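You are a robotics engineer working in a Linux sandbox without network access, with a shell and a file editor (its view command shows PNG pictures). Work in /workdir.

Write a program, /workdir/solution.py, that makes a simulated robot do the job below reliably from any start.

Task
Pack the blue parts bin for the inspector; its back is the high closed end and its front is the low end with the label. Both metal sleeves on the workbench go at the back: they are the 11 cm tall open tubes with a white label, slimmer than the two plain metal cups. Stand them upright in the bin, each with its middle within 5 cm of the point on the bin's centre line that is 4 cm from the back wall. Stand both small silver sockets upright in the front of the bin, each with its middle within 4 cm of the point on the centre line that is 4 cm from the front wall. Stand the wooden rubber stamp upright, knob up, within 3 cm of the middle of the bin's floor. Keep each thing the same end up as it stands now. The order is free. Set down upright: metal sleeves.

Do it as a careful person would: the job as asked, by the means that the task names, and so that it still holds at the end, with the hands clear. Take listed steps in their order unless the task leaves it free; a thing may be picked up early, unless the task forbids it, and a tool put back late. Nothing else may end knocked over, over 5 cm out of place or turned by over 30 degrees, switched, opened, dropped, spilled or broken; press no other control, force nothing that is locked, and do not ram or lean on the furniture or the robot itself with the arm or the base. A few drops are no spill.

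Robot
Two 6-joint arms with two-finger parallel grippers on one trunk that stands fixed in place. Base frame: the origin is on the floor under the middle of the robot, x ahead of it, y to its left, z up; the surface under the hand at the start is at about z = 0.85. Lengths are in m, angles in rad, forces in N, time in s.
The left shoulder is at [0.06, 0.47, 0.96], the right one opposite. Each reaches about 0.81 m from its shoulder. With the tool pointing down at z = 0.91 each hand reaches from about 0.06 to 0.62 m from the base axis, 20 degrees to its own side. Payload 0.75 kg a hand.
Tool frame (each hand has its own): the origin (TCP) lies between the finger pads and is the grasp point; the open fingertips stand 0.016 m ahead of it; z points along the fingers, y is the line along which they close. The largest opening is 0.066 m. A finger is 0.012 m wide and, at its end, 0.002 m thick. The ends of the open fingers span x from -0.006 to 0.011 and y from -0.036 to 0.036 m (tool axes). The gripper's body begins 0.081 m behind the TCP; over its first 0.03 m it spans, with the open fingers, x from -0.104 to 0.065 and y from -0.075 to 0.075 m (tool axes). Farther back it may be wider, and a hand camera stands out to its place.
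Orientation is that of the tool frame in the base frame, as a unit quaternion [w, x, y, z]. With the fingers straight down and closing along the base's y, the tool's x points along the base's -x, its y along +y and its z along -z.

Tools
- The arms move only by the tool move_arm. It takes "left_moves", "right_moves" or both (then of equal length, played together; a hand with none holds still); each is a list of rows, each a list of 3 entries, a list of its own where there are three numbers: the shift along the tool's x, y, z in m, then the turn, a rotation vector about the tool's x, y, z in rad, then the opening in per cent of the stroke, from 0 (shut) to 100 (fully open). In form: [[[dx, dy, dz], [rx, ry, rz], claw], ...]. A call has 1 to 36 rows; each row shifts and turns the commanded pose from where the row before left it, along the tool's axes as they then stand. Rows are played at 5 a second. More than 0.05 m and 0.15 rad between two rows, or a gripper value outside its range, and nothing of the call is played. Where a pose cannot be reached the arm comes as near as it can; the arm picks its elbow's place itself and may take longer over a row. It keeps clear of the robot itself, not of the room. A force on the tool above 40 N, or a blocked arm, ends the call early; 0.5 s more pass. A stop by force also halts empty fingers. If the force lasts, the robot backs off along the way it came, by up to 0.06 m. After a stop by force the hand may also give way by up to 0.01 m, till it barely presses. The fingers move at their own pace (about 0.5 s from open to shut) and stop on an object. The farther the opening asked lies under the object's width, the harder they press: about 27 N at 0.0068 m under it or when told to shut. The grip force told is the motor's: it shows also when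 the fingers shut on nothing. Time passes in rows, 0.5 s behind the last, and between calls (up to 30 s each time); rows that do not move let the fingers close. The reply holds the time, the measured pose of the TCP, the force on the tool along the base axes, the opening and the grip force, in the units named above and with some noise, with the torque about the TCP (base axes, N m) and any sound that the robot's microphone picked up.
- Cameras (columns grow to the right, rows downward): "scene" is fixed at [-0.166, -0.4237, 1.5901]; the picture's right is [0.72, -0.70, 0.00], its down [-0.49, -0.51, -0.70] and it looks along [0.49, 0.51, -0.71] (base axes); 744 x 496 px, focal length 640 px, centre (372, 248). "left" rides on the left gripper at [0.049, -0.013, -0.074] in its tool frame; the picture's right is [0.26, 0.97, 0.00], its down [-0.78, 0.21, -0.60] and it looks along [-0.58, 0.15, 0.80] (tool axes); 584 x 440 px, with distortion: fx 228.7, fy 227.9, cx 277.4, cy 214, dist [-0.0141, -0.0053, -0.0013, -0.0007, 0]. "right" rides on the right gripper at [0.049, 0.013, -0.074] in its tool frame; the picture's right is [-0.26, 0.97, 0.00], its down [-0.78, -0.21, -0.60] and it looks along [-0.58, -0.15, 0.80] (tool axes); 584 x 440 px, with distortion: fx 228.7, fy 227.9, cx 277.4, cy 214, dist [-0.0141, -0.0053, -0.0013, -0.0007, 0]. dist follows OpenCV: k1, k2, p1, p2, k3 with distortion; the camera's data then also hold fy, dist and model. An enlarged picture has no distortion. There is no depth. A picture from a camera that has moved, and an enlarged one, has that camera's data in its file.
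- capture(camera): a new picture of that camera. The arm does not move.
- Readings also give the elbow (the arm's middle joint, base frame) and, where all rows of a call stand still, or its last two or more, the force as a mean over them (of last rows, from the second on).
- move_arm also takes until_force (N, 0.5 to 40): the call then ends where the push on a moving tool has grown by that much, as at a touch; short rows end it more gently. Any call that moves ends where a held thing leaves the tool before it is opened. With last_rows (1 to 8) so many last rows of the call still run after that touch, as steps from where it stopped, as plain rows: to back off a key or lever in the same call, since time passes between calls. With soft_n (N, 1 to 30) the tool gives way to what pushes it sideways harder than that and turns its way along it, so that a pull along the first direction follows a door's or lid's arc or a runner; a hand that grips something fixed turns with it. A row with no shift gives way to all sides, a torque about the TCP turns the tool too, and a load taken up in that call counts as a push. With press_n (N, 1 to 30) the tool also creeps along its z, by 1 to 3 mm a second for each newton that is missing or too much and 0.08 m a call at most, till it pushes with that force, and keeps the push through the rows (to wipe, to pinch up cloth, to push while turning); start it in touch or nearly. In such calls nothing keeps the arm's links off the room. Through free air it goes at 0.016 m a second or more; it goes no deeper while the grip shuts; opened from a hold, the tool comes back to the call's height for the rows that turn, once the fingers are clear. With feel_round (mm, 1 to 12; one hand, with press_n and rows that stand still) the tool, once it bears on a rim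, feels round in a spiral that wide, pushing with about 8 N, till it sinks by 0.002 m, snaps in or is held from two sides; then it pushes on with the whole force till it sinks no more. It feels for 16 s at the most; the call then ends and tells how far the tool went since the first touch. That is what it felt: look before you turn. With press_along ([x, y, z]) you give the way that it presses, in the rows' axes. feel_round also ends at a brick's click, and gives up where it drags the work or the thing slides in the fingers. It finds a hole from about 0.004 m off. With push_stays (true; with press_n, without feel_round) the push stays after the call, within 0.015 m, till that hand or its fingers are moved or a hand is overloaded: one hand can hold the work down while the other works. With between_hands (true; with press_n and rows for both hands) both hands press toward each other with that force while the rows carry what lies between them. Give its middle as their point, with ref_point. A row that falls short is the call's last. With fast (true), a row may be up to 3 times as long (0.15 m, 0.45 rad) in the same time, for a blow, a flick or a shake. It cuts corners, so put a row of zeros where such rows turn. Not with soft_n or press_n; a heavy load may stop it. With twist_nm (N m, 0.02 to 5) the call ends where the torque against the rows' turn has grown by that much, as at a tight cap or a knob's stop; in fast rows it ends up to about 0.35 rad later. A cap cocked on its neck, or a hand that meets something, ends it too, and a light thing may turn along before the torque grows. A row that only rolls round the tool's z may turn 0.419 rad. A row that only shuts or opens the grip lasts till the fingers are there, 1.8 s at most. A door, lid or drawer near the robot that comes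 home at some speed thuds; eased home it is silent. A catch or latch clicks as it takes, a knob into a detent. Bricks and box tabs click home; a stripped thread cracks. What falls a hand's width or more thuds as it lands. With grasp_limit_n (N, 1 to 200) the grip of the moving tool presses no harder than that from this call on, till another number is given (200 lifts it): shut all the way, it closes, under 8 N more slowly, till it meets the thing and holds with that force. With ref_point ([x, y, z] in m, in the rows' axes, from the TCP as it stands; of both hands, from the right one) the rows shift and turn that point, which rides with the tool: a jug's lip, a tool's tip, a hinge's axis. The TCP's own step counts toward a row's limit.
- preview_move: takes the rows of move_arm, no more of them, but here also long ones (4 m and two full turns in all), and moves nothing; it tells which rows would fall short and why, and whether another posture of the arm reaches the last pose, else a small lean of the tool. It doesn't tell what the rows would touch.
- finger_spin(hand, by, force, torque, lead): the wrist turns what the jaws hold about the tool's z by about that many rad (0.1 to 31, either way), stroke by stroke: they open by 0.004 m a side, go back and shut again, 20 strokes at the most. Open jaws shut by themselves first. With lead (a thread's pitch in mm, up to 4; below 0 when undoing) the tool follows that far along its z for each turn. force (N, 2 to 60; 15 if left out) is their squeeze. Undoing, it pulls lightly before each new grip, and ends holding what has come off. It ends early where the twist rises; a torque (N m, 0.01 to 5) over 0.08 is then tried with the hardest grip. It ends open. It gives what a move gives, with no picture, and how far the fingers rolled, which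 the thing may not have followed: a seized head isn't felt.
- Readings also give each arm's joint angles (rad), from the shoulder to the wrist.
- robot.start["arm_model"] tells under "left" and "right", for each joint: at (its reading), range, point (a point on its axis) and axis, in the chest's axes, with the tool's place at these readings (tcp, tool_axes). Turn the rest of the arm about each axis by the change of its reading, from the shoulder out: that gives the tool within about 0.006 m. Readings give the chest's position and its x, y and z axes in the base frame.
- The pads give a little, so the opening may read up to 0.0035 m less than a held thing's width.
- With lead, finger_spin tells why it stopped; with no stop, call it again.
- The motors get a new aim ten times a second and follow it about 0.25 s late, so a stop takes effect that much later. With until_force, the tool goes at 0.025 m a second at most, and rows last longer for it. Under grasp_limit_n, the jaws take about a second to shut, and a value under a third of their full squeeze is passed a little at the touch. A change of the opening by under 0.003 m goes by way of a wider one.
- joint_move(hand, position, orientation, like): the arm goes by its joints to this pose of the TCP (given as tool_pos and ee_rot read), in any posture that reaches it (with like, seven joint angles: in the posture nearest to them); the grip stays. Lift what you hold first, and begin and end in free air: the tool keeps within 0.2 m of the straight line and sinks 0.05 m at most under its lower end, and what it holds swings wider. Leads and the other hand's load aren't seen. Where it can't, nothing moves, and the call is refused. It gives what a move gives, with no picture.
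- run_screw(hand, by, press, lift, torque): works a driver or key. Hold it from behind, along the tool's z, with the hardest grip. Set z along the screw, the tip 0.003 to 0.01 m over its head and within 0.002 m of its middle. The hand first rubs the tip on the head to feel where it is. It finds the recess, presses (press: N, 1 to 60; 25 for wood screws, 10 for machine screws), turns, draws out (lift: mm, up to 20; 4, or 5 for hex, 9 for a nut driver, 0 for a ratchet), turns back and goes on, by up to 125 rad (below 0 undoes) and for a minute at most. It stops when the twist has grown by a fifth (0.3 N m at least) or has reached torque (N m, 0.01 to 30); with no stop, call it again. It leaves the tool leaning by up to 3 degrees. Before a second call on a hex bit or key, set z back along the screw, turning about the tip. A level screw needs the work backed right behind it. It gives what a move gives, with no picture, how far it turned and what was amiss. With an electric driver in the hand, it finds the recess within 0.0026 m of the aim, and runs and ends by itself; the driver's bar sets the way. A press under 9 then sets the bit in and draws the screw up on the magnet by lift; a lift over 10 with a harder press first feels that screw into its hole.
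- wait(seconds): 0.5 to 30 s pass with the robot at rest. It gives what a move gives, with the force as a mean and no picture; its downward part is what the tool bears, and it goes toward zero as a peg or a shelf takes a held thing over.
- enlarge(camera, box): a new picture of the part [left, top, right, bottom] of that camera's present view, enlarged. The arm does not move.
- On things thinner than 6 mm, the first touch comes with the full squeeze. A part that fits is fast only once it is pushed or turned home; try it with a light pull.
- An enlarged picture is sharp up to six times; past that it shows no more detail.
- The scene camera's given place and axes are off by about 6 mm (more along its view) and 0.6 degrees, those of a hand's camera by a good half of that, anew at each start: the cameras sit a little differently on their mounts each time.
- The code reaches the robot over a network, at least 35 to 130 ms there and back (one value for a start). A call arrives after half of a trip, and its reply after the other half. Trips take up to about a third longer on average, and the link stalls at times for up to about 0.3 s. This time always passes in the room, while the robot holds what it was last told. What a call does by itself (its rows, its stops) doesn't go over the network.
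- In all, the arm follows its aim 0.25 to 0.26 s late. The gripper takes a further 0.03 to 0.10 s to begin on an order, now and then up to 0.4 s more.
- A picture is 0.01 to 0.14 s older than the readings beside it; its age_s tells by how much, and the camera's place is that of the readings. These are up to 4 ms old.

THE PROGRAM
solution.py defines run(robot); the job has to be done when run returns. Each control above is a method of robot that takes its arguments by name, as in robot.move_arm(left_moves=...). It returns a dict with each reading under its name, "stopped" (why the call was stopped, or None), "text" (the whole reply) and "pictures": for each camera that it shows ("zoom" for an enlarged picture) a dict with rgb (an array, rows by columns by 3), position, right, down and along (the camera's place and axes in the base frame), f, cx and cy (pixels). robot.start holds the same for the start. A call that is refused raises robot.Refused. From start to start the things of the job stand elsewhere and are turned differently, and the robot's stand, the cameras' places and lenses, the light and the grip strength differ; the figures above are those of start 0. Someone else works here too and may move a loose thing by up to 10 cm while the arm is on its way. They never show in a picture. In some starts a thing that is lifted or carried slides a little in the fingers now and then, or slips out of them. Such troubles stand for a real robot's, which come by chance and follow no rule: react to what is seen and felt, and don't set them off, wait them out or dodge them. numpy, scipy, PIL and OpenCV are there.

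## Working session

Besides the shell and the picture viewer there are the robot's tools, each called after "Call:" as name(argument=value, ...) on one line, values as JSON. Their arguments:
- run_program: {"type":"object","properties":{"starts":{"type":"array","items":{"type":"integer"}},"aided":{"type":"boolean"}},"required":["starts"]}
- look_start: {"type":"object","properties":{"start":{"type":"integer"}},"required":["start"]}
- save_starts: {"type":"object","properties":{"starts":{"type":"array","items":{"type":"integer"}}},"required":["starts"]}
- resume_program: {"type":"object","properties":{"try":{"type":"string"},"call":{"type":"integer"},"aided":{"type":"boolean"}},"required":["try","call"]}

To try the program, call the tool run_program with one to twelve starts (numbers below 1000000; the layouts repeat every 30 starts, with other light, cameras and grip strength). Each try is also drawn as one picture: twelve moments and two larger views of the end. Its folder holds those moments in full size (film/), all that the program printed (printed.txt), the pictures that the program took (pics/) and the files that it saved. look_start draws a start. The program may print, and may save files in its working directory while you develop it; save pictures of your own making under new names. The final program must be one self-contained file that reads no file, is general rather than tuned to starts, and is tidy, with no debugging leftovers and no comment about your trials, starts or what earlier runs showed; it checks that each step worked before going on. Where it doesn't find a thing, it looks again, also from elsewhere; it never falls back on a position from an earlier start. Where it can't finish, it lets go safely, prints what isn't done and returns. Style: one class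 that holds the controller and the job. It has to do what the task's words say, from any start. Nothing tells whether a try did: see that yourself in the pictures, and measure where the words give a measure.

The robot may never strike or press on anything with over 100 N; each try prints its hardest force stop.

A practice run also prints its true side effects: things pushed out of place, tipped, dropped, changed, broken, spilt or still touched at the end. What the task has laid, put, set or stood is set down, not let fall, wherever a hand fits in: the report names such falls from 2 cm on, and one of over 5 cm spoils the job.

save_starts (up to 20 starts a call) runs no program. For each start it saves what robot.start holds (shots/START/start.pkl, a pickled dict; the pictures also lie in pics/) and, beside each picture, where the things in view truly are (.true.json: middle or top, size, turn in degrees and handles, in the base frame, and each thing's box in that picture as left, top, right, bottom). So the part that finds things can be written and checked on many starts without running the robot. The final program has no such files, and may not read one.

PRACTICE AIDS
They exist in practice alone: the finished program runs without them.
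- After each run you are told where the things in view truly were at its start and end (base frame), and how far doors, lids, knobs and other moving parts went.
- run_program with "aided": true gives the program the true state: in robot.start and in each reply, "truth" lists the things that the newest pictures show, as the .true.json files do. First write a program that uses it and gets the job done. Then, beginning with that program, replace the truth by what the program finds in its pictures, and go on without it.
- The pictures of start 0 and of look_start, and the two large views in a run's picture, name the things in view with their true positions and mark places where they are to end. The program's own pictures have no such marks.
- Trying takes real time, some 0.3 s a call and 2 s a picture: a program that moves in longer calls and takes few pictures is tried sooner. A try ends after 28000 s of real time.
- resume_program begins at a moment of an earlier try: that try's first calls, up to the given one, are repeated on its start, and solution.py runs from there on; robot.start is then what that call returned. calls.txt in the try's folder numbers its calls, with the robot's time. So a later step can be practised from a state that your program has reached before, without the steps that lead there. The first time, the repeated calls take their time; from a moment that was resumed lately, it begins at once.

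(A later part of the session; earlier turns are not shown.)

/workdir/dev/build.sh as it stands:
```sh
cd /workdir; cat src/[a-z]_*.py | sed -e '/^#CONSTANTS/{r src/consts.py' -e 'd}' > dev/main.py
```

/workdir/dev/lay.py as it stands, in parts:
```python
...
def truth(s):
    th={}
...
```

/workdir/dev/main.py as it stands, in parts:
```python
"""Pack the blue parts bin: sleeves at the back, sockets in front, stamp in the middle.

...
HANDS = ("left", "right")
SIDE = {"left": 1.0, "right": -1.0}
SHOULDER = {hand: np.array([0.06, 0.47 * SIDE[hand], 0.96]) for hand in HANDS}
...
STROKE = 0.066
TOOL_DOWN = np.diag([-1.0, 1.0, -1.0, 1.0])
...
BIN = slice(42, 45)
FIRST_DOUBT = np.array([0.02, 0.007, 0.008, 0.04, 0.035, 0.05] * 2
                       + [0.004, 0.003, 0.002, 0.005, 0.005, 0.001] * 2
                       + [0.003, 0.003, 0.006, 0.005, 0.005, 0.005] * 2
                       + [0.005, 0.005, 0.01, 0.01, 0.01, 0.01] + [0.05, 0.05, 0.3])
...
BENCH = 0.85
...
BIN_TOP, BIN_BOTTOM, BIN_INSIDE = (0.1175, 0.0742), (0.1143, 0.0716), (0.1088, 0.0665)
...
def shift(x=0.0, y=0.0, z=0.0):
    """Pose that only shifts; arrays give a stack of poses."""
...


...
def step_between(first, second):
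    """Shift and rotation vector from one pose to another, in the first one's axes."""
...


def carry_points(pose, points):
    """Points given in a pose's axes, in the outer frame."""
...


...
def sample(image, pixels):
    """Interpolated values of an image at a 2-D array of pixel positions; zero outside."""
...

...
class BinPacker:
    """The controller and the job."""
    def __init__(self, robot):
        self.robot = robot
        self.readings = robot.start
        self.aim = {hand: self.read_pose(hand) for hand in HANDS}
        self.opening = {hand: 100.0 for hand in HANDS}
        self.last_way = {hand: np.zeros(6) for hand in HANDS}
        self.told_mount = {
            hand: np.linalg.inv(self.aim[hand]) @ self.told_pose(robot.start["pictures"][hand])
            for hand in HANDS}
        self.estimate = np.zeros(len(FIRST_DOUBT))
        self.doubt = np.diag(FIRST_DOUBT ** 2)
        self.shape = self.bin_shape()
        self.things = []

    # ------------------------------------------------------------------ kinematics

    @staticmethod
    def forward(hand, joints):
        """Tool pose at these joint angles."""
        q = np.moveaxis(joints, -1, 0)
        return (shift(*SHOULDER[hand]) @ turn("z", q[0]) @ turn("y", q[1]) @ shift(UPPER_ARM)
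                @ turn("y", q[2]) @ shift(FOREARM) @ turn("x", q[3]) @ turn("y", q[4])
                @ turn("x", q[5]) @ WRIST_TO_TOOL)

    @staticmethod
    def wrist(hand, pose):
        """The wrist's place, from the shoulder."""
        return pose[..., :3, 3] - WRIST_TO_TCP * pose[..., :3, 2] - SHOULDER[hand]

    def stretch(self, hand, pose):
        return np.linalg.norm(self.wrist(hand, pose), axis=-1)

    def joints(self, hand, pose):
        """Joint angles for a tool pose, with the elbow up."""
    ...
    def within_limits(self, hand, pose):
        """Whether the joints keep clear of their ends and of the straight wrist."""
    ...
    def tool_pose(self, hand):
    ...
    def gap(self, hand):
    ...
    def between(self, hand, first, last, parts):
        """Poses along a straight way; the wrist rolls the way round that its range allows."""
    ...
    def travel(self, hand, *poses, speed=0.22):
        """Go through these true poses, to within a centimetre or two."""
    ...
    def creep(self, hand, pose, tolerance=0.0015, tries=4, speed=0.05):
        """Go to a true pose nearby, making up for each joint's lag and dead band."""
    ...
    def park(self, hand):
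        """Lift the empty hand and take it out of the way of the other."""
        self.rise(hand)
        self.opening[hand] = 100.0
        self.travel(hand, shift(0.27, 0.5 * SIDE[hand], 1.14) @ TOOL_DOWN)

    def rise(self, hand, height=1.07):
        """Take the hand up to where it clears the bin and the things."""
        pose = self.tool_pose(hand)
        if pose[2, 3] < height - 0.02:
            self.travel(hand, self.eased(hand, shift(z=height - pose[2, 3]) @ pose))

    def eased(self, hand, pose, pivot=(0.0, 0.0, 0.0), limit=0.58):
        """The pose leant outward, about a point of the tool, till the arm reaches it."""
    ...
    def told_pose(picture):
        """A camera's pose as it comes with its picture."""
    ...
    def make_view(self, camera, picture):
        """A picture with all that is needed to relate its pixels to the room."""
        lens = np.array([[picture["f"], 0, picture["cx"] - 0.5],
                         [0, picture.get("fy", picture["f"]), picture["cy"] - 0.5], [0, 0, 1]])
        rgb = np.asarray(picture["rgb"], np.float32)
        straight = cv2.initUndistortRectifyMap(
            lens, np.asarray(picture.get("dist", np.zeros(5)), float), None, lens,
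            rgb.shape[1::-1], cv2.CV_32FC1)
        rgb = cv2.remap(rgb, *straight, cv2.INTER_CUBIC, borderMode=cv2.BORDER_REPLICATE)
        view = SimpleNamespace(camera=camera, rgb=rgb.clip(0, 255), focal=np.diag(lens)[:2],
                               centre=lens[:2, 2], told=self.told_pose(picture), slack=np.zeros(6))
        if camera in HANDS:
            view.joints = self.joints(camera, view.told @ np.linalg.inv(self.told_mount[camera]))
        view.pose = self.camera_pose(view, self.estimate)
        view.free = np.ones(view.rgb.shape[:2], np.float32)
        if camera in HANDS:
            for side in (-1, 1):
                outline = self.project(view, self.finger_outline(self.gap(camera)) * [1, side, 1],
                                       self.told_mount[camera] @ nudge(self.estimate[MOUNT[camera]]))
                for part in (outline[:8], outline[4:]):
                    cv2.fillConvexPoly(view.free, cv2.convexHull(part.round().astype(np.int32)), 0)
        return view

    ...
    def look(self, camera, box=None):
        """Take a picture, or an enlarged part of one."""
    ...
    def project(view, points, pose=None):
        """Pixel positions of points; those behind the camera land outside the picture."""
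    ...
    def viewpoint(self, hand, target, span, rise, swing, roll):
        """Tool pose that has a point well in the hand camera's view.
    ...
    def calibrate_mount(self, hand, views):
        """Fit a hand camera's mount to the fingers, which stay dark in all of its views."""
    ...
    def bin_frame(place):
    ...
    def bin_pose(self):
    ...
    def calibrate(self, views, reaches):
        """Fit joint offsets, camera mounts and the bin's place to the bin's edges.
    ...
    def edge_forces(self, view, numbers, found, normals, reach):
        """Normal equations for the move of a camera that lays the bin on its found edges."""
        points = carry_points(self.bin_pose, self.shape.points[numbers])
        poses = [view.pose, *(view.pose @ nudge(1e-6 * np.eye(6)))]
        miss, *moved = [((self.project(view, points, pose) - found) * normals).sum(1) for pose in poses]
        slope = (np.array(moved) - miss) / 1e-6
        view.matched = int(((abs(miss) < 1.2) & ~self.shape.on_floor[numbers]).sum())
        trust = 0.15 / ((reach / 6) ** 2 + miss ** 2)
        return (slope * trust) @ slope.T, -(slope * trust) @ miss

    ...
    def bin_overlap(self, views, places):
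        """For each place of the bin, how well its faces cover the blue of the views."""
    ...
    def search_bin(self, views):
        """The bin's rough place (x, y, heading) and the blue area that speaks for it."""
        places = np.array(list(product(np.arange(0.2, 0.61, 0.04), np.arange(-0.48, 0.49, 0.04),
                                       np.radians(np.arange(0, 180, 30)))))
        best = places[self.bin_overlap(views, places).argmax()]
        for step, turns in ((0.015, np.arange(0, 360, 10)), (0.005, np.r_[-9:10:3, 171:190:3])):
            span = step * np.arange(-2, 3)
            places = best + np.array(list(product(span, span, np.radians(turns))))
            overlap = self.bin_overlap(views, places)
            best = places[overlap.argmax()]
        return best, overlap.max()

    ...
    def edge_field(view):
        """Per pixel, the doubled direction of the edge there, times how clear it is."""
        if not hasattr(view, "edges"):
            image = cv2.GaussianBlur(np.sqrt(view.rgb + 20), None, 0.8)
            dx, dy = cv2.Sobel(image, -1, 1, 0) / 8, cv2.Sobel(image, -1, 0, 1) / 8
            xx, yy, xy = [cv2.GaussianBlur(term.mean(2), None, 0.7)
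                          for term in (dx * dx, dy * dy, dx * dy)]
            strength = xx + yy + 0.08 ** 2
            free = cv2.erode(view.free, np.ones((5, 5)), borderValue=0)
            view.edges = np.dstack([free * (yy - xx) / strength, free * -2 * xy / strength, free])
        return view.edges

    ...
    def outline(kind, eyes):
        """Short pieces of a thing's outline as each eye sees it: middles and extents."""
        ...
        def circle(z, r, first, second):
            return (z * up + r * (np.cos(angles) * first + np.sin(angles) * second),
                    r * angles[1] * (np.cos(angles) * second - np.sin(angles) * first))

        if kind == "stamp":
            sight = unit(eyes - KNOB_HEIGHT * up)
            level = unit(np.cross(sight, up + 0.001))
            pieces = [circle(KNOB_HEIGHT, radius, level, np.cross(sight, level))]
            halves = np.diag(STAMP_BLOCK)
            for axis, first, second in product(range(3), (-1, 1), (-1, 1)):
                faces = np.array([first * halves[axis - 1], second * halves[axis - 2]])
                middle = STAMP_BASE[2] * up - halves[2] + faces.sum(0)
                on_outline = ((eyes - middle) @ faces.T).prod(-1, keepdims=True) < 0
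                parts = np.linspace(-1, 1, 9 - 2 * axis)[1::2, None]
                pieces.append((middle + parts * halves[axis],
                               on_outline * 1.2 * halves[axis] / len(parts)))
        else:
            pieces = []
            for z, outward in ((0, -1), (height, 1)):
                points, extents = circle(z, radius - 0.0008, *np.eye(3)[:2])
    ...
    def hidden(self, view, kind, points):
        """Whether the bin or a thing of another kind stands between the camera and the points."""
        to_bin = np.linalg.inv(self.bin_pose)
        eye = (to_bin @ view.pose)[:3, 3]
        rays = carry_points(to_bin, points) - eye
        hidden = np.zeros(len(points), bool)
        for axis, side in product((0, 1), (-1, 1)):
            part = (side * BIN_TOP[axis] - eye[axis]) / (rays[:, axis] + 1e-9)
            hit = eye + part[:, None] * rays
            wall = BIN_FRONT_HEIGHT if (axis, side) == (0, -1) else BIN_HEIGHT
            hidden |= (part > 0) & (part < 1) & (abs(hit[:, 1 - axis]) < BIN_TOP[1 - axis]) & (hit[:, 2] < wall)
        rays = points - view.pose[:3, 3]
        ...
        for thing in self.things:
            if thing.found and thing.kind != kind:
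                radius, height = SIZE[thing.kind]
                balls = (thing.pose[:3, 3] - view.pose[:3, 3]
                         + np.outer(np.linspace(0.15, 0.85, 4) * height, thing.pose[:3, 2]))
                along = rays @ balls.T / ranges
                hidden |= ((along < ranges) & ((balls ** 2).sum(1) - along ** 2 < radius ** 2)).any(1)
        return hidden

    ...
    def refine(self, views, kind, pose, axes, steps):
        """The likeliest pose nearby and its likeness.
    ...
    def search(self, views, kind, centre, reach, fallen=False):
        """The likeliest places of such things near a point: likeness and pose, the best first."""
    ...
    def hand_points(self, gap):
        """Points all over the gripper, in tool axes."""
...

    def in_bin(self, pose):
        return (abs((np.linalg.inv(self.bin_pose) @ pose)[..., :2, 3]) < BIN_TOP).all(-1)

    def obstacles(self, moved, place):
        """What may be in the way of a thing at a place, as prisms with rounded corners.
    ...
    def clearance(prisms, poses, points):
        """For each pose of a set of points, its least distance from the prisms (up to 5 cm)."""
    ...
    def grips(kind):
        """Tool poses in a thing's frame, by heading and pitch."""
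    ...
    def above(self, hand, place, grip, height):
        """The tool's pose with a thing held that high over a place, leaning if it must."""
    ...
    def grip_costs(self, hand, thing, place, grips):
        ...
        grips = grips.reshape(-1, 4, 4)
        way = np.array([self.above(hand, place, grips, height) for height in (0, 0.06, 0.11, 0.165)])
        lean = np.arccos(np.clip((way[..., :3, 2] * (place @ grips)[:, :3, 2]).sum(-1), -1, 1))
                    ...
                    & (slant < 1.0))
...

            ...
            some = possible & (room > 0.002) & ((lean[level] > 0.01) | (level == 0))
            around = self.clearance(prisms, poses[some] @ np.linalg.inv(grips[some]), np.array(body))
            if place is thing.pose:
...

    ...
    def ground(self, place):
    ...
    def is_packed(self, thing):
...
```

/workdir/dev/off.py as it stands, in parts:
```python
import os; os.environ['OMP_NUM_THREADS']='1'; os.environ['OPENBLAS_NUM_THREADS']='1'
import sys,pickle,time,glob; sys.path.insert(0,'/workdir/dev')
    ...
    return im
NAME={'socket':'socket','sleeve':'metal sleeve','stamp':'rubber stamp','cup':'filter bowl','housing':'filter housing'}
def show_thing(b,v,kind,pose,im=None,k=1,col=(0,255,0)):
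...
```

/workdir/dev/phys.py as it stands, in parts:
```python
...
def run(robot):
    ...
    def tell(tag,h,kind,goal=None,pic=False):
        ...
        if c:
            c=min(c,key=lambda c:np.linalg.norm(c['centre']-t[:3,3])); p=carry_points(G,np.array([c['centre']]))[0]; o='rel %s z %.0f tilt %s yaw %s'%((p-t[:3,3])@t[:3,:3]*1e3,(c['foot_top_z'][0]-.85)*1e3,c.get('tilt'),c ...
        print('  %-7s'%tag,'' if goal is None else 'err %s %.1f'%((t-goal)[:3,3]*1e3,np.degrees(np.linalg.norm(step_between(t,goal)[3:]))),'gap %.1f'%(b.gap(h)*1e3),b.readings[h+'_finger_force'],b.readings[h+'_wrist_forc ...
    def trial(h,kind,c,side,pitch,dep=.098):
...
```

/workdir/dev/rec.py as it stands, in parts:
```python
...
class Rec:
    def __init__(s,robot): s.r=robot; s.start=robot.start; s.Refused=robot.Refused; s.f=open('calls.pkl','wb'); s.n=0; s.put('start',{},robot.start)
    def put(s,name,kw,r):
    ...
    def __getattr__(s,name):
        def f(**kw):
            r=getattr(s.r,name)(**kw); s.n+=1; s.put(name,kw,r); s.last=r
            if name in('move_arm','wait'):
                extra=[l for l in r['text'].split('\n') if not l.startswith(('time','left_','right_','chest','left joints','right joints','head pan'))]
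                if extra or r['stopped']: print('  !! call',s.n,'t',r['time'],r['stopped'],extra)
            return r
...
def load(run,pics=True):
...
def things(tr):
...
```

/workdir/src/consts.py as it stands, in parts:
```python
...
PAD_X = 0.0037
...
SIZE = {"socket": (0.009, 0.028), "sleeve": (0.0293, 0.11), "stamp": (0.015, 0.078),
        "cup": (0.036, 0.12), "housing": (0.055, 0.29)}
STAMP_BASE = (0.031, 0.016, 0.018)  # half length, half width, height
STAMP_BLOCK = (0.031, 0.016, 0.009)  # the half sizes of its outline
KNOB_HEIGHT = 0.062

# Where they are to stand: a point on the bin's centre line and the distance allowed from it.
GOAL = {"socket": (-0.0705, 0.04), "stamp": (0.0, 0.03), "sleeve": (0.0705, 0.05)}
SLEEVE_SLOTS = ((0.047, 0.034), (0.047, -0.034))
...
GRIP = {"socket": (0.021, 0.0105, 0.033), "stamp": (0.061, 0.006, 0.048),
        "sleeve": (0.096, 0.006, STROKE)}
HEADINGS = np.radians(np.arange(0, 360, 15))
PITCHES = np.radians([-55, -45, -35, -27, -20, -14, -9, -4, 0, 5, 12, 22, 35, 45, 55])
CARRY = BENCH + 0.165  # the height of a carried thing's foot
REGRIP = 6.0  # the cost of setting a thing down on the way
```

```bash
cd /workdir && python - <<'EOF'
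p='src/d_things.py'; s=open(p).read()
s=s.replace("""            halves = np.diag(STAMP_BLOCK)
""","""            halves = np.diag(STAMP_BASE) * [1, 1, 0.5]
""").replace("middle = STAMP_BASE[2] * up - halves[2] + faces.sum(0)","middle = halves[2] + faces.sum(0)")
s=s.replace('''"""Whether the bin or a thing of another kind stands between the camera and the points."""''','''"""Whether the bin or another thing hides these points on a thing of this kind."""''')
s=s.replace("""            if thing.found and thing.kind != kind:
                radius, height = SIZE[thing.kind]
                balls = (thing.pose[:3, 3] - view.pose[:3, 3]
                         + np.outer(np.linspace(0.15, 0.85, 4) * height, thing.pose[:3, 2]))
                along = rays @ balls.T / ranges
                hidden |= ((along < ranges) & ((balls ** 2).sum(1) - along ** 2 < radius ** 2)).any(1)
""","""            if thing.found:
                radius, height = SIZE[thing.kind]
                balls = (thing.pose[:3, 3] - view.pose[:3, 3]
                         + np.outer(np.linspace(0.15, 0.85, 4) * height, thing.pose[:3, 2]))
                along = rays @ balls.T / ranges
                behind = ((along < ranges) & ((balls ** 2).sum(1) - along ** 2 < radius ** 2)).any(1)
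                if thing.kind == kind:
                    off_axis = carry_points(np.linalg.inv(thing.pose), points)[:, :2]
                    behind &= np.linalg.norm(off_axis, axis=1) > 1.5 * radius
                hidden |= behind
""")
open(p,'w').write(s)
p='src/consts.py'; s=open(p).read()
s=s.replace("STAMP_BASE = (0.031, 0.016, 0.018)  # half length, half width, height\nSTAMP_BLOCK = (0.031, 0.016, 0.009)  # the half sizes of its outline\n","STAMP_BASE = (0.031, 0.0147, 0.0145)  # half length, half width, height\n")
s=s.replace("CARRY = BENCH + 0.165  # the height of a carried thing's foot","CARRY = 0.165  # how high things are carried")
s=s.replace("KNOB_HEIGHT = 0.062\n","""KNOB_HEIGHT = 0.062
COUNT = {"housing": 1, "sleeve": 2, "cup": 2, "stamp": 1, "socket": 2}
CONVINCING = {"housing": 0.37, "sleeve": 0.47, "cup": 0.35, "stamp": 0.38, "socket": 0.42}
""")
s+='''
# Stations from which a hand camera looks at a point: see BinPacker.viewpoint.
OVERVIEW = (((0.33, 0.33), (0.42, 0.95, -0.6, 0.0)), ((0.33, 0.38), (0.46, 0.95, 0.0, 0.0)),
            ((0.36, 0.22), (0.5, 0.85, 0.1, -0.7)), ((0.3, 0.12), (0.5, 0.75, 0.0, 0.0)))
ROUND_THE_BIN = ((0.55, 0.8, 0.25, -1.7), (0.56, 0.66, 0.0, -0.8), (0.55, 0.76, -0.35, 0.0),
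                 (0.56, 0.7, 0.0, 1.9), (0.42, 0.95, 0.0, 1.0), (0.44, 0.95, 0.45, 0.0))
ROUND_A_SPOT = ((0.5, 0.75, 0.3, -0.6), (0.56, 0.62, 0.0, 0.0), (0.5, 0.75, -0.3, 0.6))
'''
open(p,'w').write(s)
p='src/b_motion.py'; s=open(p).read()
s=s.replace('''        self.rise(hand)
        self.opening[hand] = 100.0
        self.travel(hand, shift(0.27, 0.5 * SIDE[hand], 1.14) @ TOOL_DOWN)
''','''        pose = shift(0.27, 0.5 * SIDE[hand], 1.14) @ TOOL_DOWN
        if np.linalg.norm((self.tool_pose(hand) - pose)[:3, 3]) > 0.05:
            self.rise(hand)
            self.opening[hand] = 100.0
            self.cruise(hand, pose)

    def make_ready(self, hand):
        """Park the other hand and raise this one."""
        self.park(HANDS[1 - HANDS.index(hand)])
        self.rise(hand)

    def cruise(self, hand, pose, speed=0.22):
        """Travel above the things, swerving back and up where a tall one is near the way."""
        start = self.tool_pose(hand)
        length, angle = np.linalg.norm(step_between(start, pose).reshape(2, 3), axis=1)
        parts = np.linspace(0, 1, 3 + int(max(length / 0.08, angle / 0.27)))[1:-1]
        way = self.eased(hand, self.between(hand, start, pose, parts))
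        for _ in range(8):
            way[self.hand_room(way) < 0.02, :3, 3] += (-0.012, 0, 0.004)
        return self.travel(hand, *self.eased(hand, way), pose, speed=speed)
''').replace("def rise(self, hand, height=1.07):","def rise(self, hand, height=1.06):")
open(p,'w').write(s)
p='src/e_plan.py'; s=open(p).read()
s=s.replace('''    @staticmethod
    def risk(''','''    def hand_room(self, poses):
        """The open hand's least distance from the bin and the things, at each pose."""
        return self.clearance(self.obstacles(None, np.eye(4)), poses, self.hand_points(STROKE))

    @staticmethod
    def risk(''').replace("for height in (0, 0.06, 0.11, 0.165)]","for height in (0, 0.06, 0.11, CARRY)]")
s=s.replace('''        radius, height = SIZE[thing.kind]
        body = [(radius * np.cos(angle), radius * np.sin(angle), z)
                for angle in HEADINGS[::2] for z in np.linspace(0, height, 2 + int(height / 0.04))]
''','''        body = self.thing_points(thing.kind)
''').replace("np.linalg.inv(grips[some]), np.array(body))","np.linalg.inv(grips[some]), body)")
s=s.replace('''    def in_bin(self''','''    @staticmethod
    def thing_points(kind):
        """Points all round a thing, in its own axes."""
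        radius, height = SIZE[kind]
        return np.array([(radius * np.cos(angle), radius * np.sin(angle), z) for angle, z in
                         product(HEADINGS[::2], np.linspace(0, height, 2 + int(height / 0.04)))])

    def in_bin(self''')
open(p,'w').write(s)
p='src/c_pictures.py'; s=open(p).read()
s=s.replace("""        view.matched = int(((abs(miss) < 1.2) & ~self.shape.on_floor[numbers]).sum())
""","""        allowed = 0.6 + 0.001 * view.focal[0] / np.linalg.norm(points - view.pose[:3, 3], axis=1)
        view.matched = int(((abs(miss) < allowed) & ~self.shape.on_floor[numbers]).sum())
""")
s=s.replace('''"""The bin's rough place (x, y, heading) and the blue area that speaks for it."""''','''"""The bin's rough place: x, y and heading."""''').replace("""            overlap = self.bin_overlap(views, places)
            best = places[overlap.argmax()]
        return best, overlap.max()""","""            best = places[self.bin_overlap(views, places).argmax()]
        return best""")
open(p,'w').write(s)
EOF
cat > src/f_look.py <<'EOF'

    # --------------------------------------------------------------- looking around

    def look_from(self, hand, spot, stations):
        """Views of a spot on the bench from those stations at which the empty hand is safe."""
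        self.make_ready(hand)
        self.opening[hand] = 100.0
        views = []
        for span, rise, swing, roll in stations:
            pose = self.viewpoint(hand, np.r_[spot[:2], BENCH + 0.04], span, rise, swing,
                                  roll * SIDE[hand])
            if self.within_limits(hand, pose) and self.hand_room(pose[None]) > 0.025:
                self.cruise(hand, pose)
                views.append(self.look(hand))
        return views

    def overview(self, hand):
        """Views of a hand's half of the bench."""
        return [view for (x, y), station in OVERVIEW
                for view in self.look_from(hand, (x, y * SIDE[hand]), [station])]

    @staticmethod
    def agreement(views):
        """The part of the bin's expected edges that the last fit has found in these views."""
        return sum(view.matched for view in views) / (sum(view.expected for view in views) + 5)

    def survey(self):
        """Look at the bench and the bin from all sides and calibrate on the bin.

        Gives the hand cameras' views, or none if the bin doesn't fit them.
        """
        self.estimate, self.doubt = np.zeros(len(FIRST_DOUBT)), np.diag(FIRST_DOUBT ** 2)
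        for hand in HANDS:
            self.park(hand)
        views = [self.look("scene")]
        for hand in HANDS:
            views += self.overview(hand)
            self.estimate[BIN] = self.search_bin(views)
            views += self.look_from(hand, self.estimate[BIN], ROUND_THE_BIN)
            self.calibrate_mount(hand, views)
        self.estimate[BIN] = self.search_bin(views)
        self.calibrate(views, (40, 30, 20, 12, 6, 4, 3, 3))
        fits = [self.agreement([view]) > 0.35 for view in views[1:] if view.expected > 25]
        return views[1:] if len(fits) > 8 and np.mean(fits) > 0.85 else []

    def take_stock(self, views):
        """List the things and the obstacles, and mark out where things may be set down."""
        for kind, count in COUNT.items():
            sightings = self.search(views, kind, (0, 0), 1)
            for _ in range(count):
                self.things.append(SimpleNamespace(kind=kind, pose=self.bin_pose, found=False,
                                                   failures=0))
                self.accept(views, self.things[-1], sightings)
        corners = np.array(list(product((-1, 1), (-1, 1), (0,)))) * np.r_[np.subtract(BIN_TOP, 0.03), 0]
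        spots = [thing.pose[:3, 3] for thing in self.parts if thing.found]
        self.work_area = cv2.convexHull(
            np.float32([*spots, *carry_points(self.bin_pose, corners)])[:, :2].copy())

    @property
    def parts(self):
        """The things that are to be packed."""
        return [thing for thing in self.things if thing.kind in GOAL]

    def accept(self, views, thing, sightings):
        """Take the best convincing sighting that is not that of another thing."""
        for likeness, pose in sightings:
            core = np.outer(np.linspace(0.1, 0.9, 5) * SIZE[thing.kind][1], (0, 0, 1))
            room = self.clearance(self.obstacles(thing, pose), pose[None], core)
            if likeness < CONVINCING[thing.kind] or room < SIZE[thing.kind][0] / 2:
                continue
            if thing.kind == "sleeve" and self.refine_flat(views, "cup", pose, 0.004)[1] > likeness:
                continue
            thing.pose, thing.found = pose, True
            break
        return thing.found

    def refine_flat(self, views, kind, pose, step):
        """The likeliest pose, and its likeness, of a thing slid a little over its ground."""
        round_on_end = kind != "stamp" and abs(pose[2, 2]) > 0.99
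        axes = shift(*(pose @ shift(z=SIZE[kind][1] / 2))[:3, 3])
        return self.refine(views, kind, pose, axes, (step, step, 0, 0, 0, 0 if round_on_end else 0.04))

    def shows(self, view, thing):
        """Whether a view has a thing near and in plain sight."""
        points = carry_points(thing.pose, self.thing_points(thing.kind))
        plain = (sample(view.free, self.project(view, points)[None])[0] > 0.99) & ~self.hidden(
            view, thing.kind, points)
        return plain.mean() > 0.75 and np.linalg.norm(points.mean(0) - view.pose[:3, 3]) < 0.45

    def review(self, views):
        """Correct the places of the parts in plain sight; one that isn't there counts as lost."""
        for thing in self.parts:
            showing = [view for view in views if thing.found and self.shows(view, thing)]
            if showing:
                pose, likeness = self.refine_flat(showing, thing.kind, thing.pose, 0.0015)
                thing.found = likeness > CONVINCING[thing.kind]
                if thing.found:
                    thing.pose = pose

    def track_bin(self, views):
        """Fit the bin's place anew and take its contents along. False if it doesn't fit."""
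        before, estimate, doubt = self.bin_pose, self.estimate, self.doubt
        contents = [thing for thing in self.parts if self.in_bin(thing.pose)]
        for moved in (False, True):
            self.estimate, self.doubt = estimate.copy(), doubt.copy()
            self.doubt[BIN, BIN] += np.diag(FIRST_DOUBT[BIN] * (1 if moved else 0.04)) ** 2
            if moved:
                self.estimate[BIN] = self.search_bin([*views, self.look("scene")])
            self.calibrate(views, (40, 30, 20) * moved + (12, 8, 5, 3))
            if self.agreement(views) > 0.35:
                for thing in contents:
                    thing.pose = self.bin_pose @ np.linalg.inv(before) @ thing.pose
                return True
        self.estimate, self.doubt = estimate, doubt
        return False

    def find_again(self, thing):
        """Look for a lost part: around its last place with each hand, then all over."""
        spot = thing.pose[:2, 3]
        hands = sorted(HANDS, key=lambda hand: np.linalg.norm(SHOULDER[hand][:2] - spot))
        views = []
        for hand, reach in zip(hands + hands[::-1], (0.17, 0.3, 0, 1)):
            views += self.look_from(hand, spot, ROUND_A_SPOT) if 0 < reach < 1 else self.overview(hand)
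            if reach:
                self.review(views)
                if self.accept(views, thing, self.search(views, thing.kind, spot, reach)):
                    return True
        return False
EOF
cat > src/g_job.py <<'EOF'

    # --------------------------------------------------------------------- handling

    def holds(self, hand, thing):
        return (self.opening[hand] == 0
                and abs(self.gap(hand) + 0.001 - 2 * SIZE[thing.kind][0]) < 0.005)

    def lower(self, hand, place, grip, steps):
        """Creep down over a place by (height, tries) steps. False if something is in the way."""
        for height, tries in steps:
            pose = self.above(hand, place, grip, height)
            if not self.creep(hand, pose, tries=tries):
                return False
            if np.linalg.norm((self.tool_pose(hand) - pose)[:3, 3]) > 0.004:
                if not self.creep(hand, pose, tries=2):
                    return False
                if np.linalg.norm((self.tool_pose(hand) - pose)[:3, 3]) > 0.006:
                    return False
        return True

    def lift(self, hand, place, grip, top=CARRY):
        """Go back up over a place, slowly at first. True if the hand got there."""
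        now = (self.tool_pose(hand) - place @ grip)[2, 3]
        for height in (0.012, 0.035, 0.07):
            if now + 0.005 < height <= top and not self.creep(
                    hand, self.above(hand, place, grip, height), tries=1):
                return False
        way = [self.above(hand, place, grip, height) for height in (0.11, CARRY)
               if now + 0.01 < height <= top]
        return not way or self.travel(hand, *way, speed=0.12)

    def take(self, thing, move):
        """Reach for a thing, watching it and its neighbours, and grip it. True if it is held."""
        hand, grip, planned = move.hand, move.grip, thing.pose
        known = [other for other in self.parts if other.found]
        self.make_ready(hand)
        self.opening[hand] = 100 * GRIP[thing.kind][2] / STROKE
        if not self.cruise(hand, self.above(hand, planned, grip, CARRY)):
            return False
        for steps in ((), ((0.135, 1), (0.1, 1)), ((0.065, 1), (0.04, 1))):
            if not self.lower(hand, thing.pose, grip, steps):
                return False
            self.review([self.look(hand)])
            if (not all(other.found for other in known)
                    or np.linalg.norm((thing.pose - planned)[:3, 3]) > 0.008):
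                return False
        if not self.lower(hand, thing.pose, grip, ((0.028, 3), (0.013, 1), (0, 3))):
            return False
        self.set_gap(hand, 0)
        if not self.holds(hand, thing):
            self.set_gap(hand, GRIP[thing.kind][2])
            thing.found = False
            return False
        move.grip = np.linalg.inv(thing.pose) @ self.tool_pose(hand)
        return True

    def look_past(self, thing, move):
        """Measure how a thing now sits in the hand, and give the view with it left out."""
        view, tool = self.look(move.hand), self.tool_pose(move.hand)
        pose, likeness = self.refine_flat([view], thing.kind, tool @ np.linalg.inv(move.grip), 0.001)
        swivel = 0.05 * (thing.kind == "stamp")
        slid, better = self.refine([view], thing.kind, pose, tool @ shift(PAD_X, 0, GRIP[thing.kind][1]),
                                   (0.002, 0.001, 0.002, swivel, 0.06, swivel))
        if better > likeness + 0.08:
            pose, likeness = slid, better
        if likeness > CONVINCING[thing.kind]:
            move.grip = np.linalg.inv(pose) @ tool
        thing.pose = tool @ np.linalg.inv(move.grip)
        points = self.outline(thing.kind, (np.linalg.inv(thing.pose) @ view.pose)[None, :3, 3])[0][0]
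        hull = cv2.convexHull(self.project(view, carry_points(thing.pose, points)).astype(np.int32))
        cv2.fillConvexPoly(view.free, hull, 0)
        cv2.polylines(view.free, [hull], True, 0, 9)
        view.edges = None
        return view

    def put(self, thing, move):
        """Carry a held thing over its place, look, and set it down. True if it stands there."""
        hand = move.hand
        for _ in range(3):
            top = self.above(hand, move.place, move.grip, CARRY)
            if not self.cruise(hand, top, speed=0.15) or not self.holds(hand, thing):
                return False
            view = self.look_past(thing, move)
            if self.in_bin(move.place):
                self.track_bin([view])
            self.review([view])
            update = self.plan(thing, move)
            if update.cost == np.inf:
                return False
            move.place = update.place
            change = step_between(top, self.above(hand, move.place, move.grip, CARRY))
            if np.linalg.norm(change[:3]) < 0.025 and np.linalg.norm(change[3:]) < 0.2:
                break
        else:
            self.cruise(hand, self.above(hand, move.place, move.grip, CARRY), speed=0.15)
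        steps = ((0.15, 1), (0.132, 3), (0.1, 1), (0.065, 1), (0.035, 1))
        if not self.lower(hand, move.place, move.grip, steps) or not self.holds(hand, thing):
            return False
        self.look_past(thing, move)
        if not self.lower(hand, move.place, move.grip, ((0.02, 3), (0.008, 1))):
            return False
        for height in (0, -0.003):
            self.creep(hand, self.above(hand, move.place, move.grip, height), tries=1)
        return self.holds(hand, thing)

    def transfer(self, thing, move):
        """Carry out one planned move of a thing. True if it was set down."""
        hand = move.hand
        if not self.take(thing, move):
            self.lift(hand, thing.pose, move.grip)
            return False
        origin, thing.found = thing.pose, False
        self.lift(hand, origin, move.grip)
        for _ in range(3):
            if not self.holds(hand, thing):
                thing.pose = self.tool_pose(hand) @ np.linalg.inv(move.grip)
                self.rise(hand)
                return False
            if self.put(thing, move):
                break
            self.rise(hand, (shift(z=CARRY) @ move.place @ move.grip)[2, 3])
        self.set_gap(hand, GRIP[thing.kind][2])
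        thing.pose, thing.found = move.place, True
        self.lift(hand, move.place, move.grip, 0.07)
        self.review([self.look(hand)])
        self.lift(hand, move.place, move.grip)
        return True

    # ---------------------------------------------------------------------- the job

    def inspect(self):
        """Look into the bin with both hands and check what stands in it."""
        views = [view for hand in HANDS
                 for view in self.look_from(hand, self.estimate[BIN], ROUND_A_SPOT[1:])]
        self.track_bin(views)
        self.review(views)

    def step(self):
        """Find or move the next part that needs it. False if there is nothing more to try."""
        order = sorted(self.parts, key=lambda thing: (
            thing.found, list(GOAL).index(thing.kind), -thing.pose[1, 3]))
        for thing in order:
            if self.is_packed(thing) or thing.failures >= 8:
                continue
            if not thing.found:
                thing.failures += 0 if self.find_again(thing) else 4
                return True
            move = self.plan(thing)
            if move.cost < np.inf:
                thing.failures += 1
                self.transfer(thing, move)
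                return True
        return False

    def pack(self):
        views = self.survey() or self.survey()
        if not views:
            return
        self.take_stock(views)
        while True:
            while self.step():
                pass
            self.inspect()
            if not self.step():
                return

    def run(self):
        self.pack()
        for hand in HANDS:
            self.park(hand)
        left = [thing.kind for thing in self.parts if not self.is_packed(thing)]
        if not self.things:
            print("Not done: the bin was not found, nothing is packed.")
        elif left:
            print(f"Not done: not standing in its place in the bin: {', '.join(left)}.")
        else:
            print("The bin is packed.")
EOF
python - <<'EOF'
p='/workdir/src/d_things.py'; s=open(p).read()
s=s.replace('if not hasattr(view, "edges"):','if view.edges is None:'); open(p,'w').write(s)
p='/workdir/src/c_pictures.py'; s=open(p).read()
s=s.replace('told=self.told_pose(picture), slack=np.zeros(6))','told=self.told_pose(picture), slack=np.zeros(6),\n                               edges=None)'); open(p,'w').write(s)
p='/workdir/src/a_head.py'; s=open(p).read()
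s=s.replace('        self.things = []\n','        self.things = []\n        self.work_area = None\n'); open(p,'w').write(s)
EOF
cat > dev/harness.py <<'EOF'
"""dev only: runs the program with tracing; the program itself never sees the truth"""
import os,sys,pickle,time,traceback,shutil; os.environ['OMP_NUM_THREADS']='1'; os.environ['OPENBLAS_NUM_THREADS']='1'
from main import *
import main
from rec import Rec,things
np.set_printoptions(suppress=True,linewidth=220,precision=1)
NAME={'socket':'socket','sleeve':'metal sleeve','stamp':'rubber stamp','cup':'filter bowl','housing':'filter housing'}
def mm(v): return '('+','.join('%.0f'%(1e3*x) for x in v)+')'
class Traced(BinPacker):
    def at(s): return '[%d t%.0f]'%(s.robot.n,s.readings['time'])
    def say(s,*a): print(s.at(),*a)
    def note(s,*a): s.say('**',*a); s.notes.append(' '.join(map(str,(s.robot.n,)+a)))
    def G(s):
        B=s.robot.truth.get('parts bin')
        return None if not B else s.bin_pose@np.linalg.inv(s.bin_frame(np.r_[B[0]['centre'][:2],np.radians(B[0]['yaw']+90)]))
    def vs(s,kind,pose):
        c=(pose@shift(z=SIZE[kind][1]/2))[:3,3]; o='%s%s'%(kind,mm(c)); G=s.G(); T=s.robot.truth.get(NAME[kind])
        if pose[2,2]<.9995: o+=' tilt%.0f'%np.degrees(np.arccos(max(pose[2,2],-1)))
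        if G is not None and T:
            t=min(T,key=lambda t:np.linalg.norm(t['centre']-c)); o+=' err%s T%s'%(mm(c-carry_points(G,np.array([t['centre']]))[0]),t.get('tilt'))
        return o
    def snap(s): pickle.dump({k:v for k,v in s.__dict__.items() if k not in('robot','readings')},open('state_%d.pkl'%s.robot.n,'wb'))
    def survey(s):
        V=super().survey(); s.say('survey',len(V),' '.join('%d'%(100*s.agreement([v])) for v in V if v.expected>25),'bin',mm(s.estimate[BIN]))
        if not V: s.note('survey failed')
        return V
    def accept(s,views,thing,sightings):
        r=super().accept(views,thing,sightings); s.say('accept',r,s.vs(thing.kind,thing.pose),len(views),' '.join('%.2f'%l for l,p in sightings[:5])); return r
    def review(s,views):
        f=[t for t in s.parts if t.found]; s.L=[]; super().review(views); s.say(' review',' | '.join(s.L)); s.L=None
        for t in f:
            if not t.found: s.note('lost',s.vs(t.kind,t.pose))
    def refine_flat(s,views,kind,pose,step):
        p,l=super().refine_flat(views,kind,pose,step)
        if getattr(s,'L',None) is not None: s.L.append('%.2f %s'%(l,s.vs(kind,p)))
        return p,l
    def track_bin(s,views):
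        e=s.estimate[BIN].copy(); r=super().track_bin(views); s.say(' bin',r,'%.2f'%s.agreement(views),[v.expected for v in views],mm(s.estimate[BIN]-e))
        if not r or abs(s.estimate[BIN]-e)[:2].max()>.006: s.note('bin',r,mm(s.estimate[BIN]-e))
        return r
    def plan(s,thing,held=None):
        m=super().plan(thing,held)
        if m.cost==np.inf: s.note('no plan',thing.kind,bool(held)); s.snap()
        else: s.say('replan' if held else 'PLAN',thing.kind,m.hand,'cost %.1f pitch %.0f'%(m.cost,np.degrees(np.arctan2(m.grip[2,0],-m.grip[2,2]))),'to',('bin'+mm((np.linalg.inv(s.bin_pose)@m.place)[:2,3])) if s.in_bin(m.place) else mm(m.place[:2,3]),'up %.0f'%m.place[2,2])
        return m
    def lower(s,hand,place,grip,steps):
        r=super().lower(hand,place,grip,steps)
        if steps: (s.say if r else s.note)(' lower',r,steps[-1][0],mm((s.tool_pose(hand)-s.above(hand,place,grip,steps[-1][0]))[:3,3]),s.readings[hand+'_wrist_force'])
        return r
    def set_gap(s,hand,gap,**k):
        f=s.readings[hand+'_wrist_force']; t=s.tool_pose(hand)[:3,3]; T=[x for k_ in GOAL for x in s.robot.truth.get(NAME[k_],[])]; o=''
        if T: x=min(T,key=lambda x:np.linalg.norm(x['centre'][:2]-t[:2])); o='foot %.0f tilt %s'%(1e3*(x['foot_top_z'][0]-BENCH),x['tilt'])
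        r=super().set_gap(hand,gap,**k); s.say(' gap %.0f -> %.1f'%(gap*1e3,s.gap(hand)*1e3),f,o); return r
    def look_past(s,thing,move):
        g=move.grip; v=super().look_past(thing,move); d=step_between(np.linalg.inv(g),np.linalg.inv(move.grip)); a=np.degrees(np.linalg.norm(d[3:]))
        (s.note if a>8 or np.linalg.norm(d[:3])>.008 else s.say)(' in hand',mm(d[:3]),'%.0f deg'%a,s.vs(thing.kind,thing.pose)); return v
    def take(s,thing,move):
        r=super().take(thing,move)
        if not r: s.note('take failed',thing.kind)
        return r
    def put(s,thing,move):
        r=super().put(thing,move)
        if not r: s.note('put failed',thing.kind)
        return r
    def step(s): s.snap(); return super().step()
    def find_again(s,thing):
        r=super().find_again(thing); s.note('find_again',r,s.vs(thing.kind,thing.pose)); return r
def run(robot,resume=None):
    out=sys.stdout; sys.stdout=open('log.txt','w',1); shutil.copy(main.__file__,'main_used.txt'); R=Rec(robot); t0=time.process_time()
    if resume:
        b=Traced.__new__(Traced); b.__dict__.update(pickle.load(open(resume,'rb'))); b.robot=R; b.readings=R.wait(seconds=.5); b.survey=lambda:[0]; b.take_stock=lambda v:0; b.snap=lambda:0
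    else: b=Traced(R)
    b.notes=R.notes
    try: b.run()
    except Exception: traceback.print_exc(file=sys.stdout); b.notes.append(traceback.format_exc()[-400:])
    sys.stdout.close(); sys.stdout=out
    print('; '.join(b.notes)[-700:]); print(open('log.txt').readlines()[-1].strip(),'cpu %.0f'%(time.process_time()-t0))
EOF
python - <<'EOF'
p='/workdir/dev/rec.py'; s=open(p).read()
s=s.replace("s.n=0; s.put","s.n=0; s.truth={}; s.notes=[]; s.put").replace("s.last=r\n","s.last=r; s.truth.update(things(r.get('truth',[])))\n")
s=s.replace("if extra or r['stopped']: print('  !! call',s.n,'t',r['time'],r['stopped'],extra)","if extra or r['stopped']: print('  !! call',s.n,'t',r['time'],extra); s.notes.append('%d %s'%(s.n,' '.join(extra)[:75]))")
open(p,'w').write(s)
EOF
sh dev/build.sh; printf "import sys; sys.path.insert(0,'/workdir/dev')\nfrom harness import run\n" > solution.py; cd dev && python -c "import harness"; cat > t14.py <<'EOF'
from off import *
st=pickle.load(open('../shots/0/start.pkl','rb')); b=BinPacker(SimpleNamespace(start=st)); b.estimate[BIN]=[.38,-.08,0]
np.set_printoptions(precision=2)
for h in HANDS[:1]:
  for spot,S in [((x,y*SIDE[h]),[s]) for (x,y),s in OVERVIEW]+[((.38,-.2),ROUND_THE_BIN),((.31,0),ROUND_THE_BIN),((.31,0.2),ROUND_THE_BIN),((.38,-.2),ROUND_A_SPOT),((.27,.4),ROUND_A_SPOT),((.35,.2),ROUND_A_SPOT)]:
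    for span,rise,swing,roll in S:
        p=b.viewpoint(h,np.r_[spot,BENCH+.04],span,rise,swing,roll*SIDE[h])
        if not b.within_limits(h,p): print(spot,(span,rise,swing,roll),p[:3,3],b.joints(h,p))
print([j['range'] for j in st['arm_model']['left']['joints']] if 'joints' in st['arm_model']['left'] else st['arm_model']['left'].keys())
EOF
python t14.py
```

```text
(0.27, 0.4) (0.56, 0.62, 0.0, 0.0) [0.39 0.36 1.12] [-0.32 -1.01  0.78  0.    2.37 -0.  ]
dict_keys(['at', 'range', 'point', 'axis', 'slides', 'tcp', 'tool_axes'])
```

Call:
run_program(starts=[0,1,2,3], aided=true)

```text
start 0: the program ran to its end; ended at 735 s after 511 calls; force stops 0; side effects: sleeve tipped; stamp tipped; sleeve was dropped, not set down; stamp was dropped, not set down; rubber stamp was let fall 14 cm into its place; metal sleeve was let fall 7 cm into its place; picture: runs/010_start0/film.png
truly, at the start (base frame, m): socket middle [0.301, 0.086, 0.864], turned 42.0 degrees; parts bin top [0.38, -0.078, 0.854], turned -91.0 degrees; socket middle [0.294, -0.328, 0.864], turned 147.0 degrees; rubber stamp middle [0.305, 0.172, 0.889], turned -90.0 degrees; metal sleeve middle [0.406, 0.083, 0.905], turned -95.0 degrees; metal sleeve middle [0.316, -0.236, 0.905], turned 72.0 degrees; parts bin middle [0.38, -0.078, 0.912], turned -91.0 degrees; scouring pad middle [0.545, -0.255, 0.855]; filter housing middle [0.605, 0.165, 0.995], turned -86.0 degrees; filter bowl middle [0.54, 0.375, 0.91], turned -90.0 degrees; dust cap middle [0.57, -0.53, 0.858], turned -90.0 degrees; sander trigger middle [0.751, -0.293, 0.902], turned to -0.0 degrees (shut 0.0, open 6.0); belt sander middle [0.669, -0.332, 0.868], turned -90.0 degrees; filter bowl middle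 [0.65, 0.39, 0.91], turned -90.0 degrees
truly, at the end (base frame, m): socket middle [0.325, -0.084, 0.868], turned -38.0 degrees; parts bin top [0.38, -0.078, 0.854], turned -91.0 degrees; socket middle [0.324, -0.047, 0.868], turned -151.0 degrees; rubber stamp middle [0.424, -0.066, 0.87], turned -91.0 degrees; metal sleeve middle [0.461, 0.155, 0.886], turned -51.0 degrees; metal sleeve middle [0.428, -0.115, 0.909], turned 83.0 degrees; filter bowl middle [0.54, 0.375, 0.91], turned -90.0 degrees; sponge middle [0.54, 0.52, 0.866]; dust cap middle [0.57, -0.53, 0.858], turned -90.0 degrees; nut middle [0.592, 0.64, 0.868], turned -50.0 degrees
truly, parts that move: sander trigger turns from 0 (shut) to 6 (open) degrees: -0 at the start, -0 to -0 on the way, -0 at the end
 heard: thud; 246 lost stamp(366,-85,893) err(-62,-22,23) T89; 278 find_again False stamp(366,-85,893) err(-62,-22,23) T89; 308 find_again False stamp(366,-85,893) err(-62,-22,23) T89; 329  lower False 0 (-3,-0,35) [-1.8, -5.8, -6.3]; 329 take failed sleeve; 351 stopped in row 5 (right hand): the held thing left the tool; the commanded ; 384 find_again False sleeve(406,81,979) tilt5 err(-57,-78,93) T84; 414 find_again False sleeve(406,81,979) tilt5 err(-57,-78,93) T84; 445  lower False 0.035 (-14,-12,108) [11.4, 10.9, 8.3]; 445 put failed sleeve; 471  lower False 0.008 (-0,-1,6) [18.9, 19.1, 5.1]; 471 put failed sleeve; 474  in hand (-1,5,8) 9 deg sleeve(424,-119,1065) tilt14 err(2,2,-6) T15
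Not done: not standing in its place in the bin: sleeve, stamp. cpu 39

start 1: the program ran to its end; ended at 732 s after 506 calls; force stops 0; side effects: stamp tipped; stamp was dropped, not set down; sleeve was dropped, not set down; metal sleeve was let fall 10 cm into its place; picture: runs/010_start1/film.png
truly, at the start (base frame, m): socket middle [0.28, 0.109, 0.864], turned -162.0 degrees; parts bin top [0.359, -0.063, 0.854], turned -97.0 degrees; socket middle [0.3, -0.267, 0.864], turned 6.0 degrees; rubber stamp middle [0.327, 0.203, 0.889], turned -90.0 degrees; metal sleeve middle [0.396, 0.14, 0.905], turned 73.0 degrees; metal sleeve middle [0.376, -0.319, 0.905], turned 2.0 degrees; parts bin middle [0.359, -0.063, 0.912], turned -97.0 degrees; scouring pad middle [0.545, -0.255, 0.855]; filter housing middle [0.605, 0.165, 0.995], turned -86.0 degrees; filter bowl middle [0.54, 0.375, 0.91], turned -90.0 degrees; sander trigger middle [0.751, -0.293, 0.902], turned to -0.0 degrees (shut 0.0, open 6.0); dust cap middle [0.57, -0.53, 0.858], turned -90.0 degrees; belt sander middle [0.669, -0.332, 0.868], turned -90.0 degrees
truly, at the end (base frame, m): socket middle [0.291, -0.066, 0.868], turned 143.0 degrees; parts bin top [0.358, -0.07, 0.854], turned -99.0 degrees; socket middle [0.302, -0.04, 0.868], turned 72.0 degrees; rubber stamp middle [0.43, -0.081, 0.869], turned -54.0 degrees; metal sleeve middle [0.403, -0.119, 0.938], turned -34.0 degrees; metal sleeve middle [0.409, -0.046, 0.931], turned 121.0 degrees; filter bowl middle [0.54, 0.375, 0.91], turned -90.0 degrees; sponge middle [0.54, 0.52, 0.866]; dust cap middle [0.57, -0.53, 0.858], turned -90.0 degrees
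truly, parts that move: sander trigger turns from 0 (shut) to 6 (open) degrees: -0 at the start, -0 to -0 on the way, -0 at the end
t failed sleeve; 349  lower False 0.035 (-5,13,86) [1.2, -1.2, -0.1]; 349 put failed sleeve; 351 heard: thud; 386  lower False 0.035 (-2,1,7) [-5.6, -5.1, -8.7]; 386 put failed sleeve; 416 lost sleeve(407,-105,909) err(-4,8,-29) T2; 423 lost sleeve(421,-37,909) err(6,2,-22) T14; 423 find_again True sleeve(424,-27,909) err(10,12,-22) T14; 453 lost sleeve(425,-29,909) err(11,10,-22) T14; 453 find_again False sleeve(421,-37,909) err(6,2,-22) T14; 459 find_again True sleeve(425,-29,909) err(11,10,-22) T14; 489 lost sleeve(424,-30,909) err(10,10,-22) T14; 489 find_again False sleeve(421,-37,909) err(6,2,-22) T14; 495 find_again True sleeve(425,-29,909) err(11,10,-22) T14; 505 no plan sleeve False
Not done: not standing in its place in the bin: sleeve, sleeve, stamp. cpu 41

start 2: the program ran to its end; ended at 519 s after 380 calls; force stops 0; side effects: sleeve tipped; sleeve was dropped, not set down; metal sleeve was let fall 15 cm into its place; picture: runs/010_start2/film.png
truly, at the start (base frame, m): socket middle [0.264, 0.022, 0.864], turned 67.0 degrees; parts bin top [0.321, -0.098, 0.854], turned -95.0 degrees; socket middle [0.282, -0.405, 0.864], turned -138.0 degrees; rubber stamp middle [0.417, 0.259, 0.889], turned -90.0 degrees; metal sleeve middle [0.388, 0.184, 0.905], turned 178.0 degrees; metal sleeve middle [0.369, -0.281, 0.905], turned 75.0 degrees; parts bin middle [0.321, -0.098, 0.912], turned -95.0 degrees; filter housing middle [0.605, 0.165, 0.995], turned -86.0 degrees; scouring pad middle [0.545, -0.255, 0.855]; filter bowl middle [0.54, 0.375, 0.91], turned -90.0 degrees
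truly, at the end (base frame, m): socket middle [0.269, -0.067, 0.868], turned -93.0 degrees; parts bin top [0.321, -0.098, 0.854], turned -95.0 degrees; socket middle [0.263, -0.104, 0.868], turned 128.0 degrees; rubber stamp middle [0.305, -0.097, 0.893], turned -96.0 degrees; metal sleeve middle [0.286, 0.139, 0.88], turned -166.0 degrees; metal sleeve middle [0.363, -0.133, 0.909], turned 100.0 degrees; dust cap middle [0.57, -0.53, 0.858], turned -90.0 degrees
truly, parts that move: sander trigger turns from 0 (shut) to 6 (open) degrees: -0 at the start, -0 to -0 on the way, -0 at the end
60  lower False 0 (-3,-1,22) [10.1, 28.6, 1.1]; 60 take failed socket; 216  lower False 0.035 (-3,7,55) [-6.8, 8.7, -3.7]; 216 put failed sleeve; 229  in hand (2,-17,3) 10 deg sleeve(363,-137,944) tilt12 err(-2,-14,13) T1; 237  lower False 0.008 (1,-1,6) [6.7, -9.7, 11.1]; 237 put failed sleeve; 256  lower False 0.008 (-1,2,7) [-4.2, 8.7, 24.0]; 256 put failed sleeve; 258 heard: thud; 259 lost sleeve(300,60,905) err(14,-83,25) T90; 290 find_again False sleeve(300,60,905) err(14,-83,25) T90; 320 find_again False sleeve(300,60,905) err(14,-83,25) T90
Not done: not standing in its place in the bin: sleeve. cpu 31

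start 3: the program ran to its end; ended at 690 s after 586 calls; force stops 0; side effects: none; picture: runs/010_start3/film.png
truly, at the start (base frame, m): socket middle [0.326, 0.043, 0.864], turned 97.0 degrees; parts bin top [0.42, -0.1, 0.854], turned -90.0 degrees; socket middle [0.327, -0.393, 0.864], turned 121.0 degrees; rubber stamp middle [0.298, 0.122, 0.889], turned -90.0 degrees; metal sleeve middle [0.417, 0.025, 0.905], turned 94.0 degrees; metal sleeve middle [0.493, -0.31, 0.905], turned -3.0 degrees; parts bin middle [0.42, -0.1, 0.912], turned -90.0 degrees; scouring pad middle [0.595, -0.255, 0.855]; filter housing middle [0.655, 0.165, 0.995], turned -86.0 degrees
truly, at the end (base frame, m): socket middle [0.305, 0.056, 0.864], turned 104.0 degrees; socket middle [0.365, -0.114, 0.868], turned 30.0 degrees; rubber stamp middle [0.401, -0.087, 0.893], turned -45.0 degrees; metal sleeve middle [0.468, -0.062, 0.909], turned 62.0 degrees; metal sleeve middle [0.467, -0.137, 0.909], turned -95.0 degrees; dust cap middle [0.62, -0.53, 0.858], turned -90.0 degrees
truly, parts that move: sander trigger turns from 0 (shut) to 6 (open) degrees: -0 at the start, -0 to -0 on the way, -0 at the end
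-8.6]; 345 put failed stamp; 353  lower False 0.035 (2,3,105) [-9.4, -8.7, -3.2]; 353 put failed stamp; 393  lower False 0 (-1,-2,4) [18.3, 19.8, 2.8]; 393 take failed sleeve; 410  lower False 0.04 (0,-1,-9) [15.0, 18.0, 5.3]; 410 take failed sleeve; 420  lower False 0.1 (1,2,7) [-7.3, -7.7, -6.8]; 420 take failed sleeve; 438  lower False 0 (-3,-3,16) [10.9, 10.9, 5.6]; 438 take failed sleeve; 446  lower False 0.1 (-3,-4,24) [15.0, 17.4, 8.8]; 446 take failed sleeve; 455  lower False 0.1 (-2,-0,-7) [-18.0, -20.2, -9.7]; 455 take failed sleeve; 491  lower False 0.035 (1,2,7) [-14.5, -13.3, -6.8]; 491 put failed sleeve; 504  lower False 0.035 (1,1,6) [-13.8, -13.6, -7.5]; 504 put failed sleeve
Not done: not standing in its place in the bin: socket. cpu 33
```

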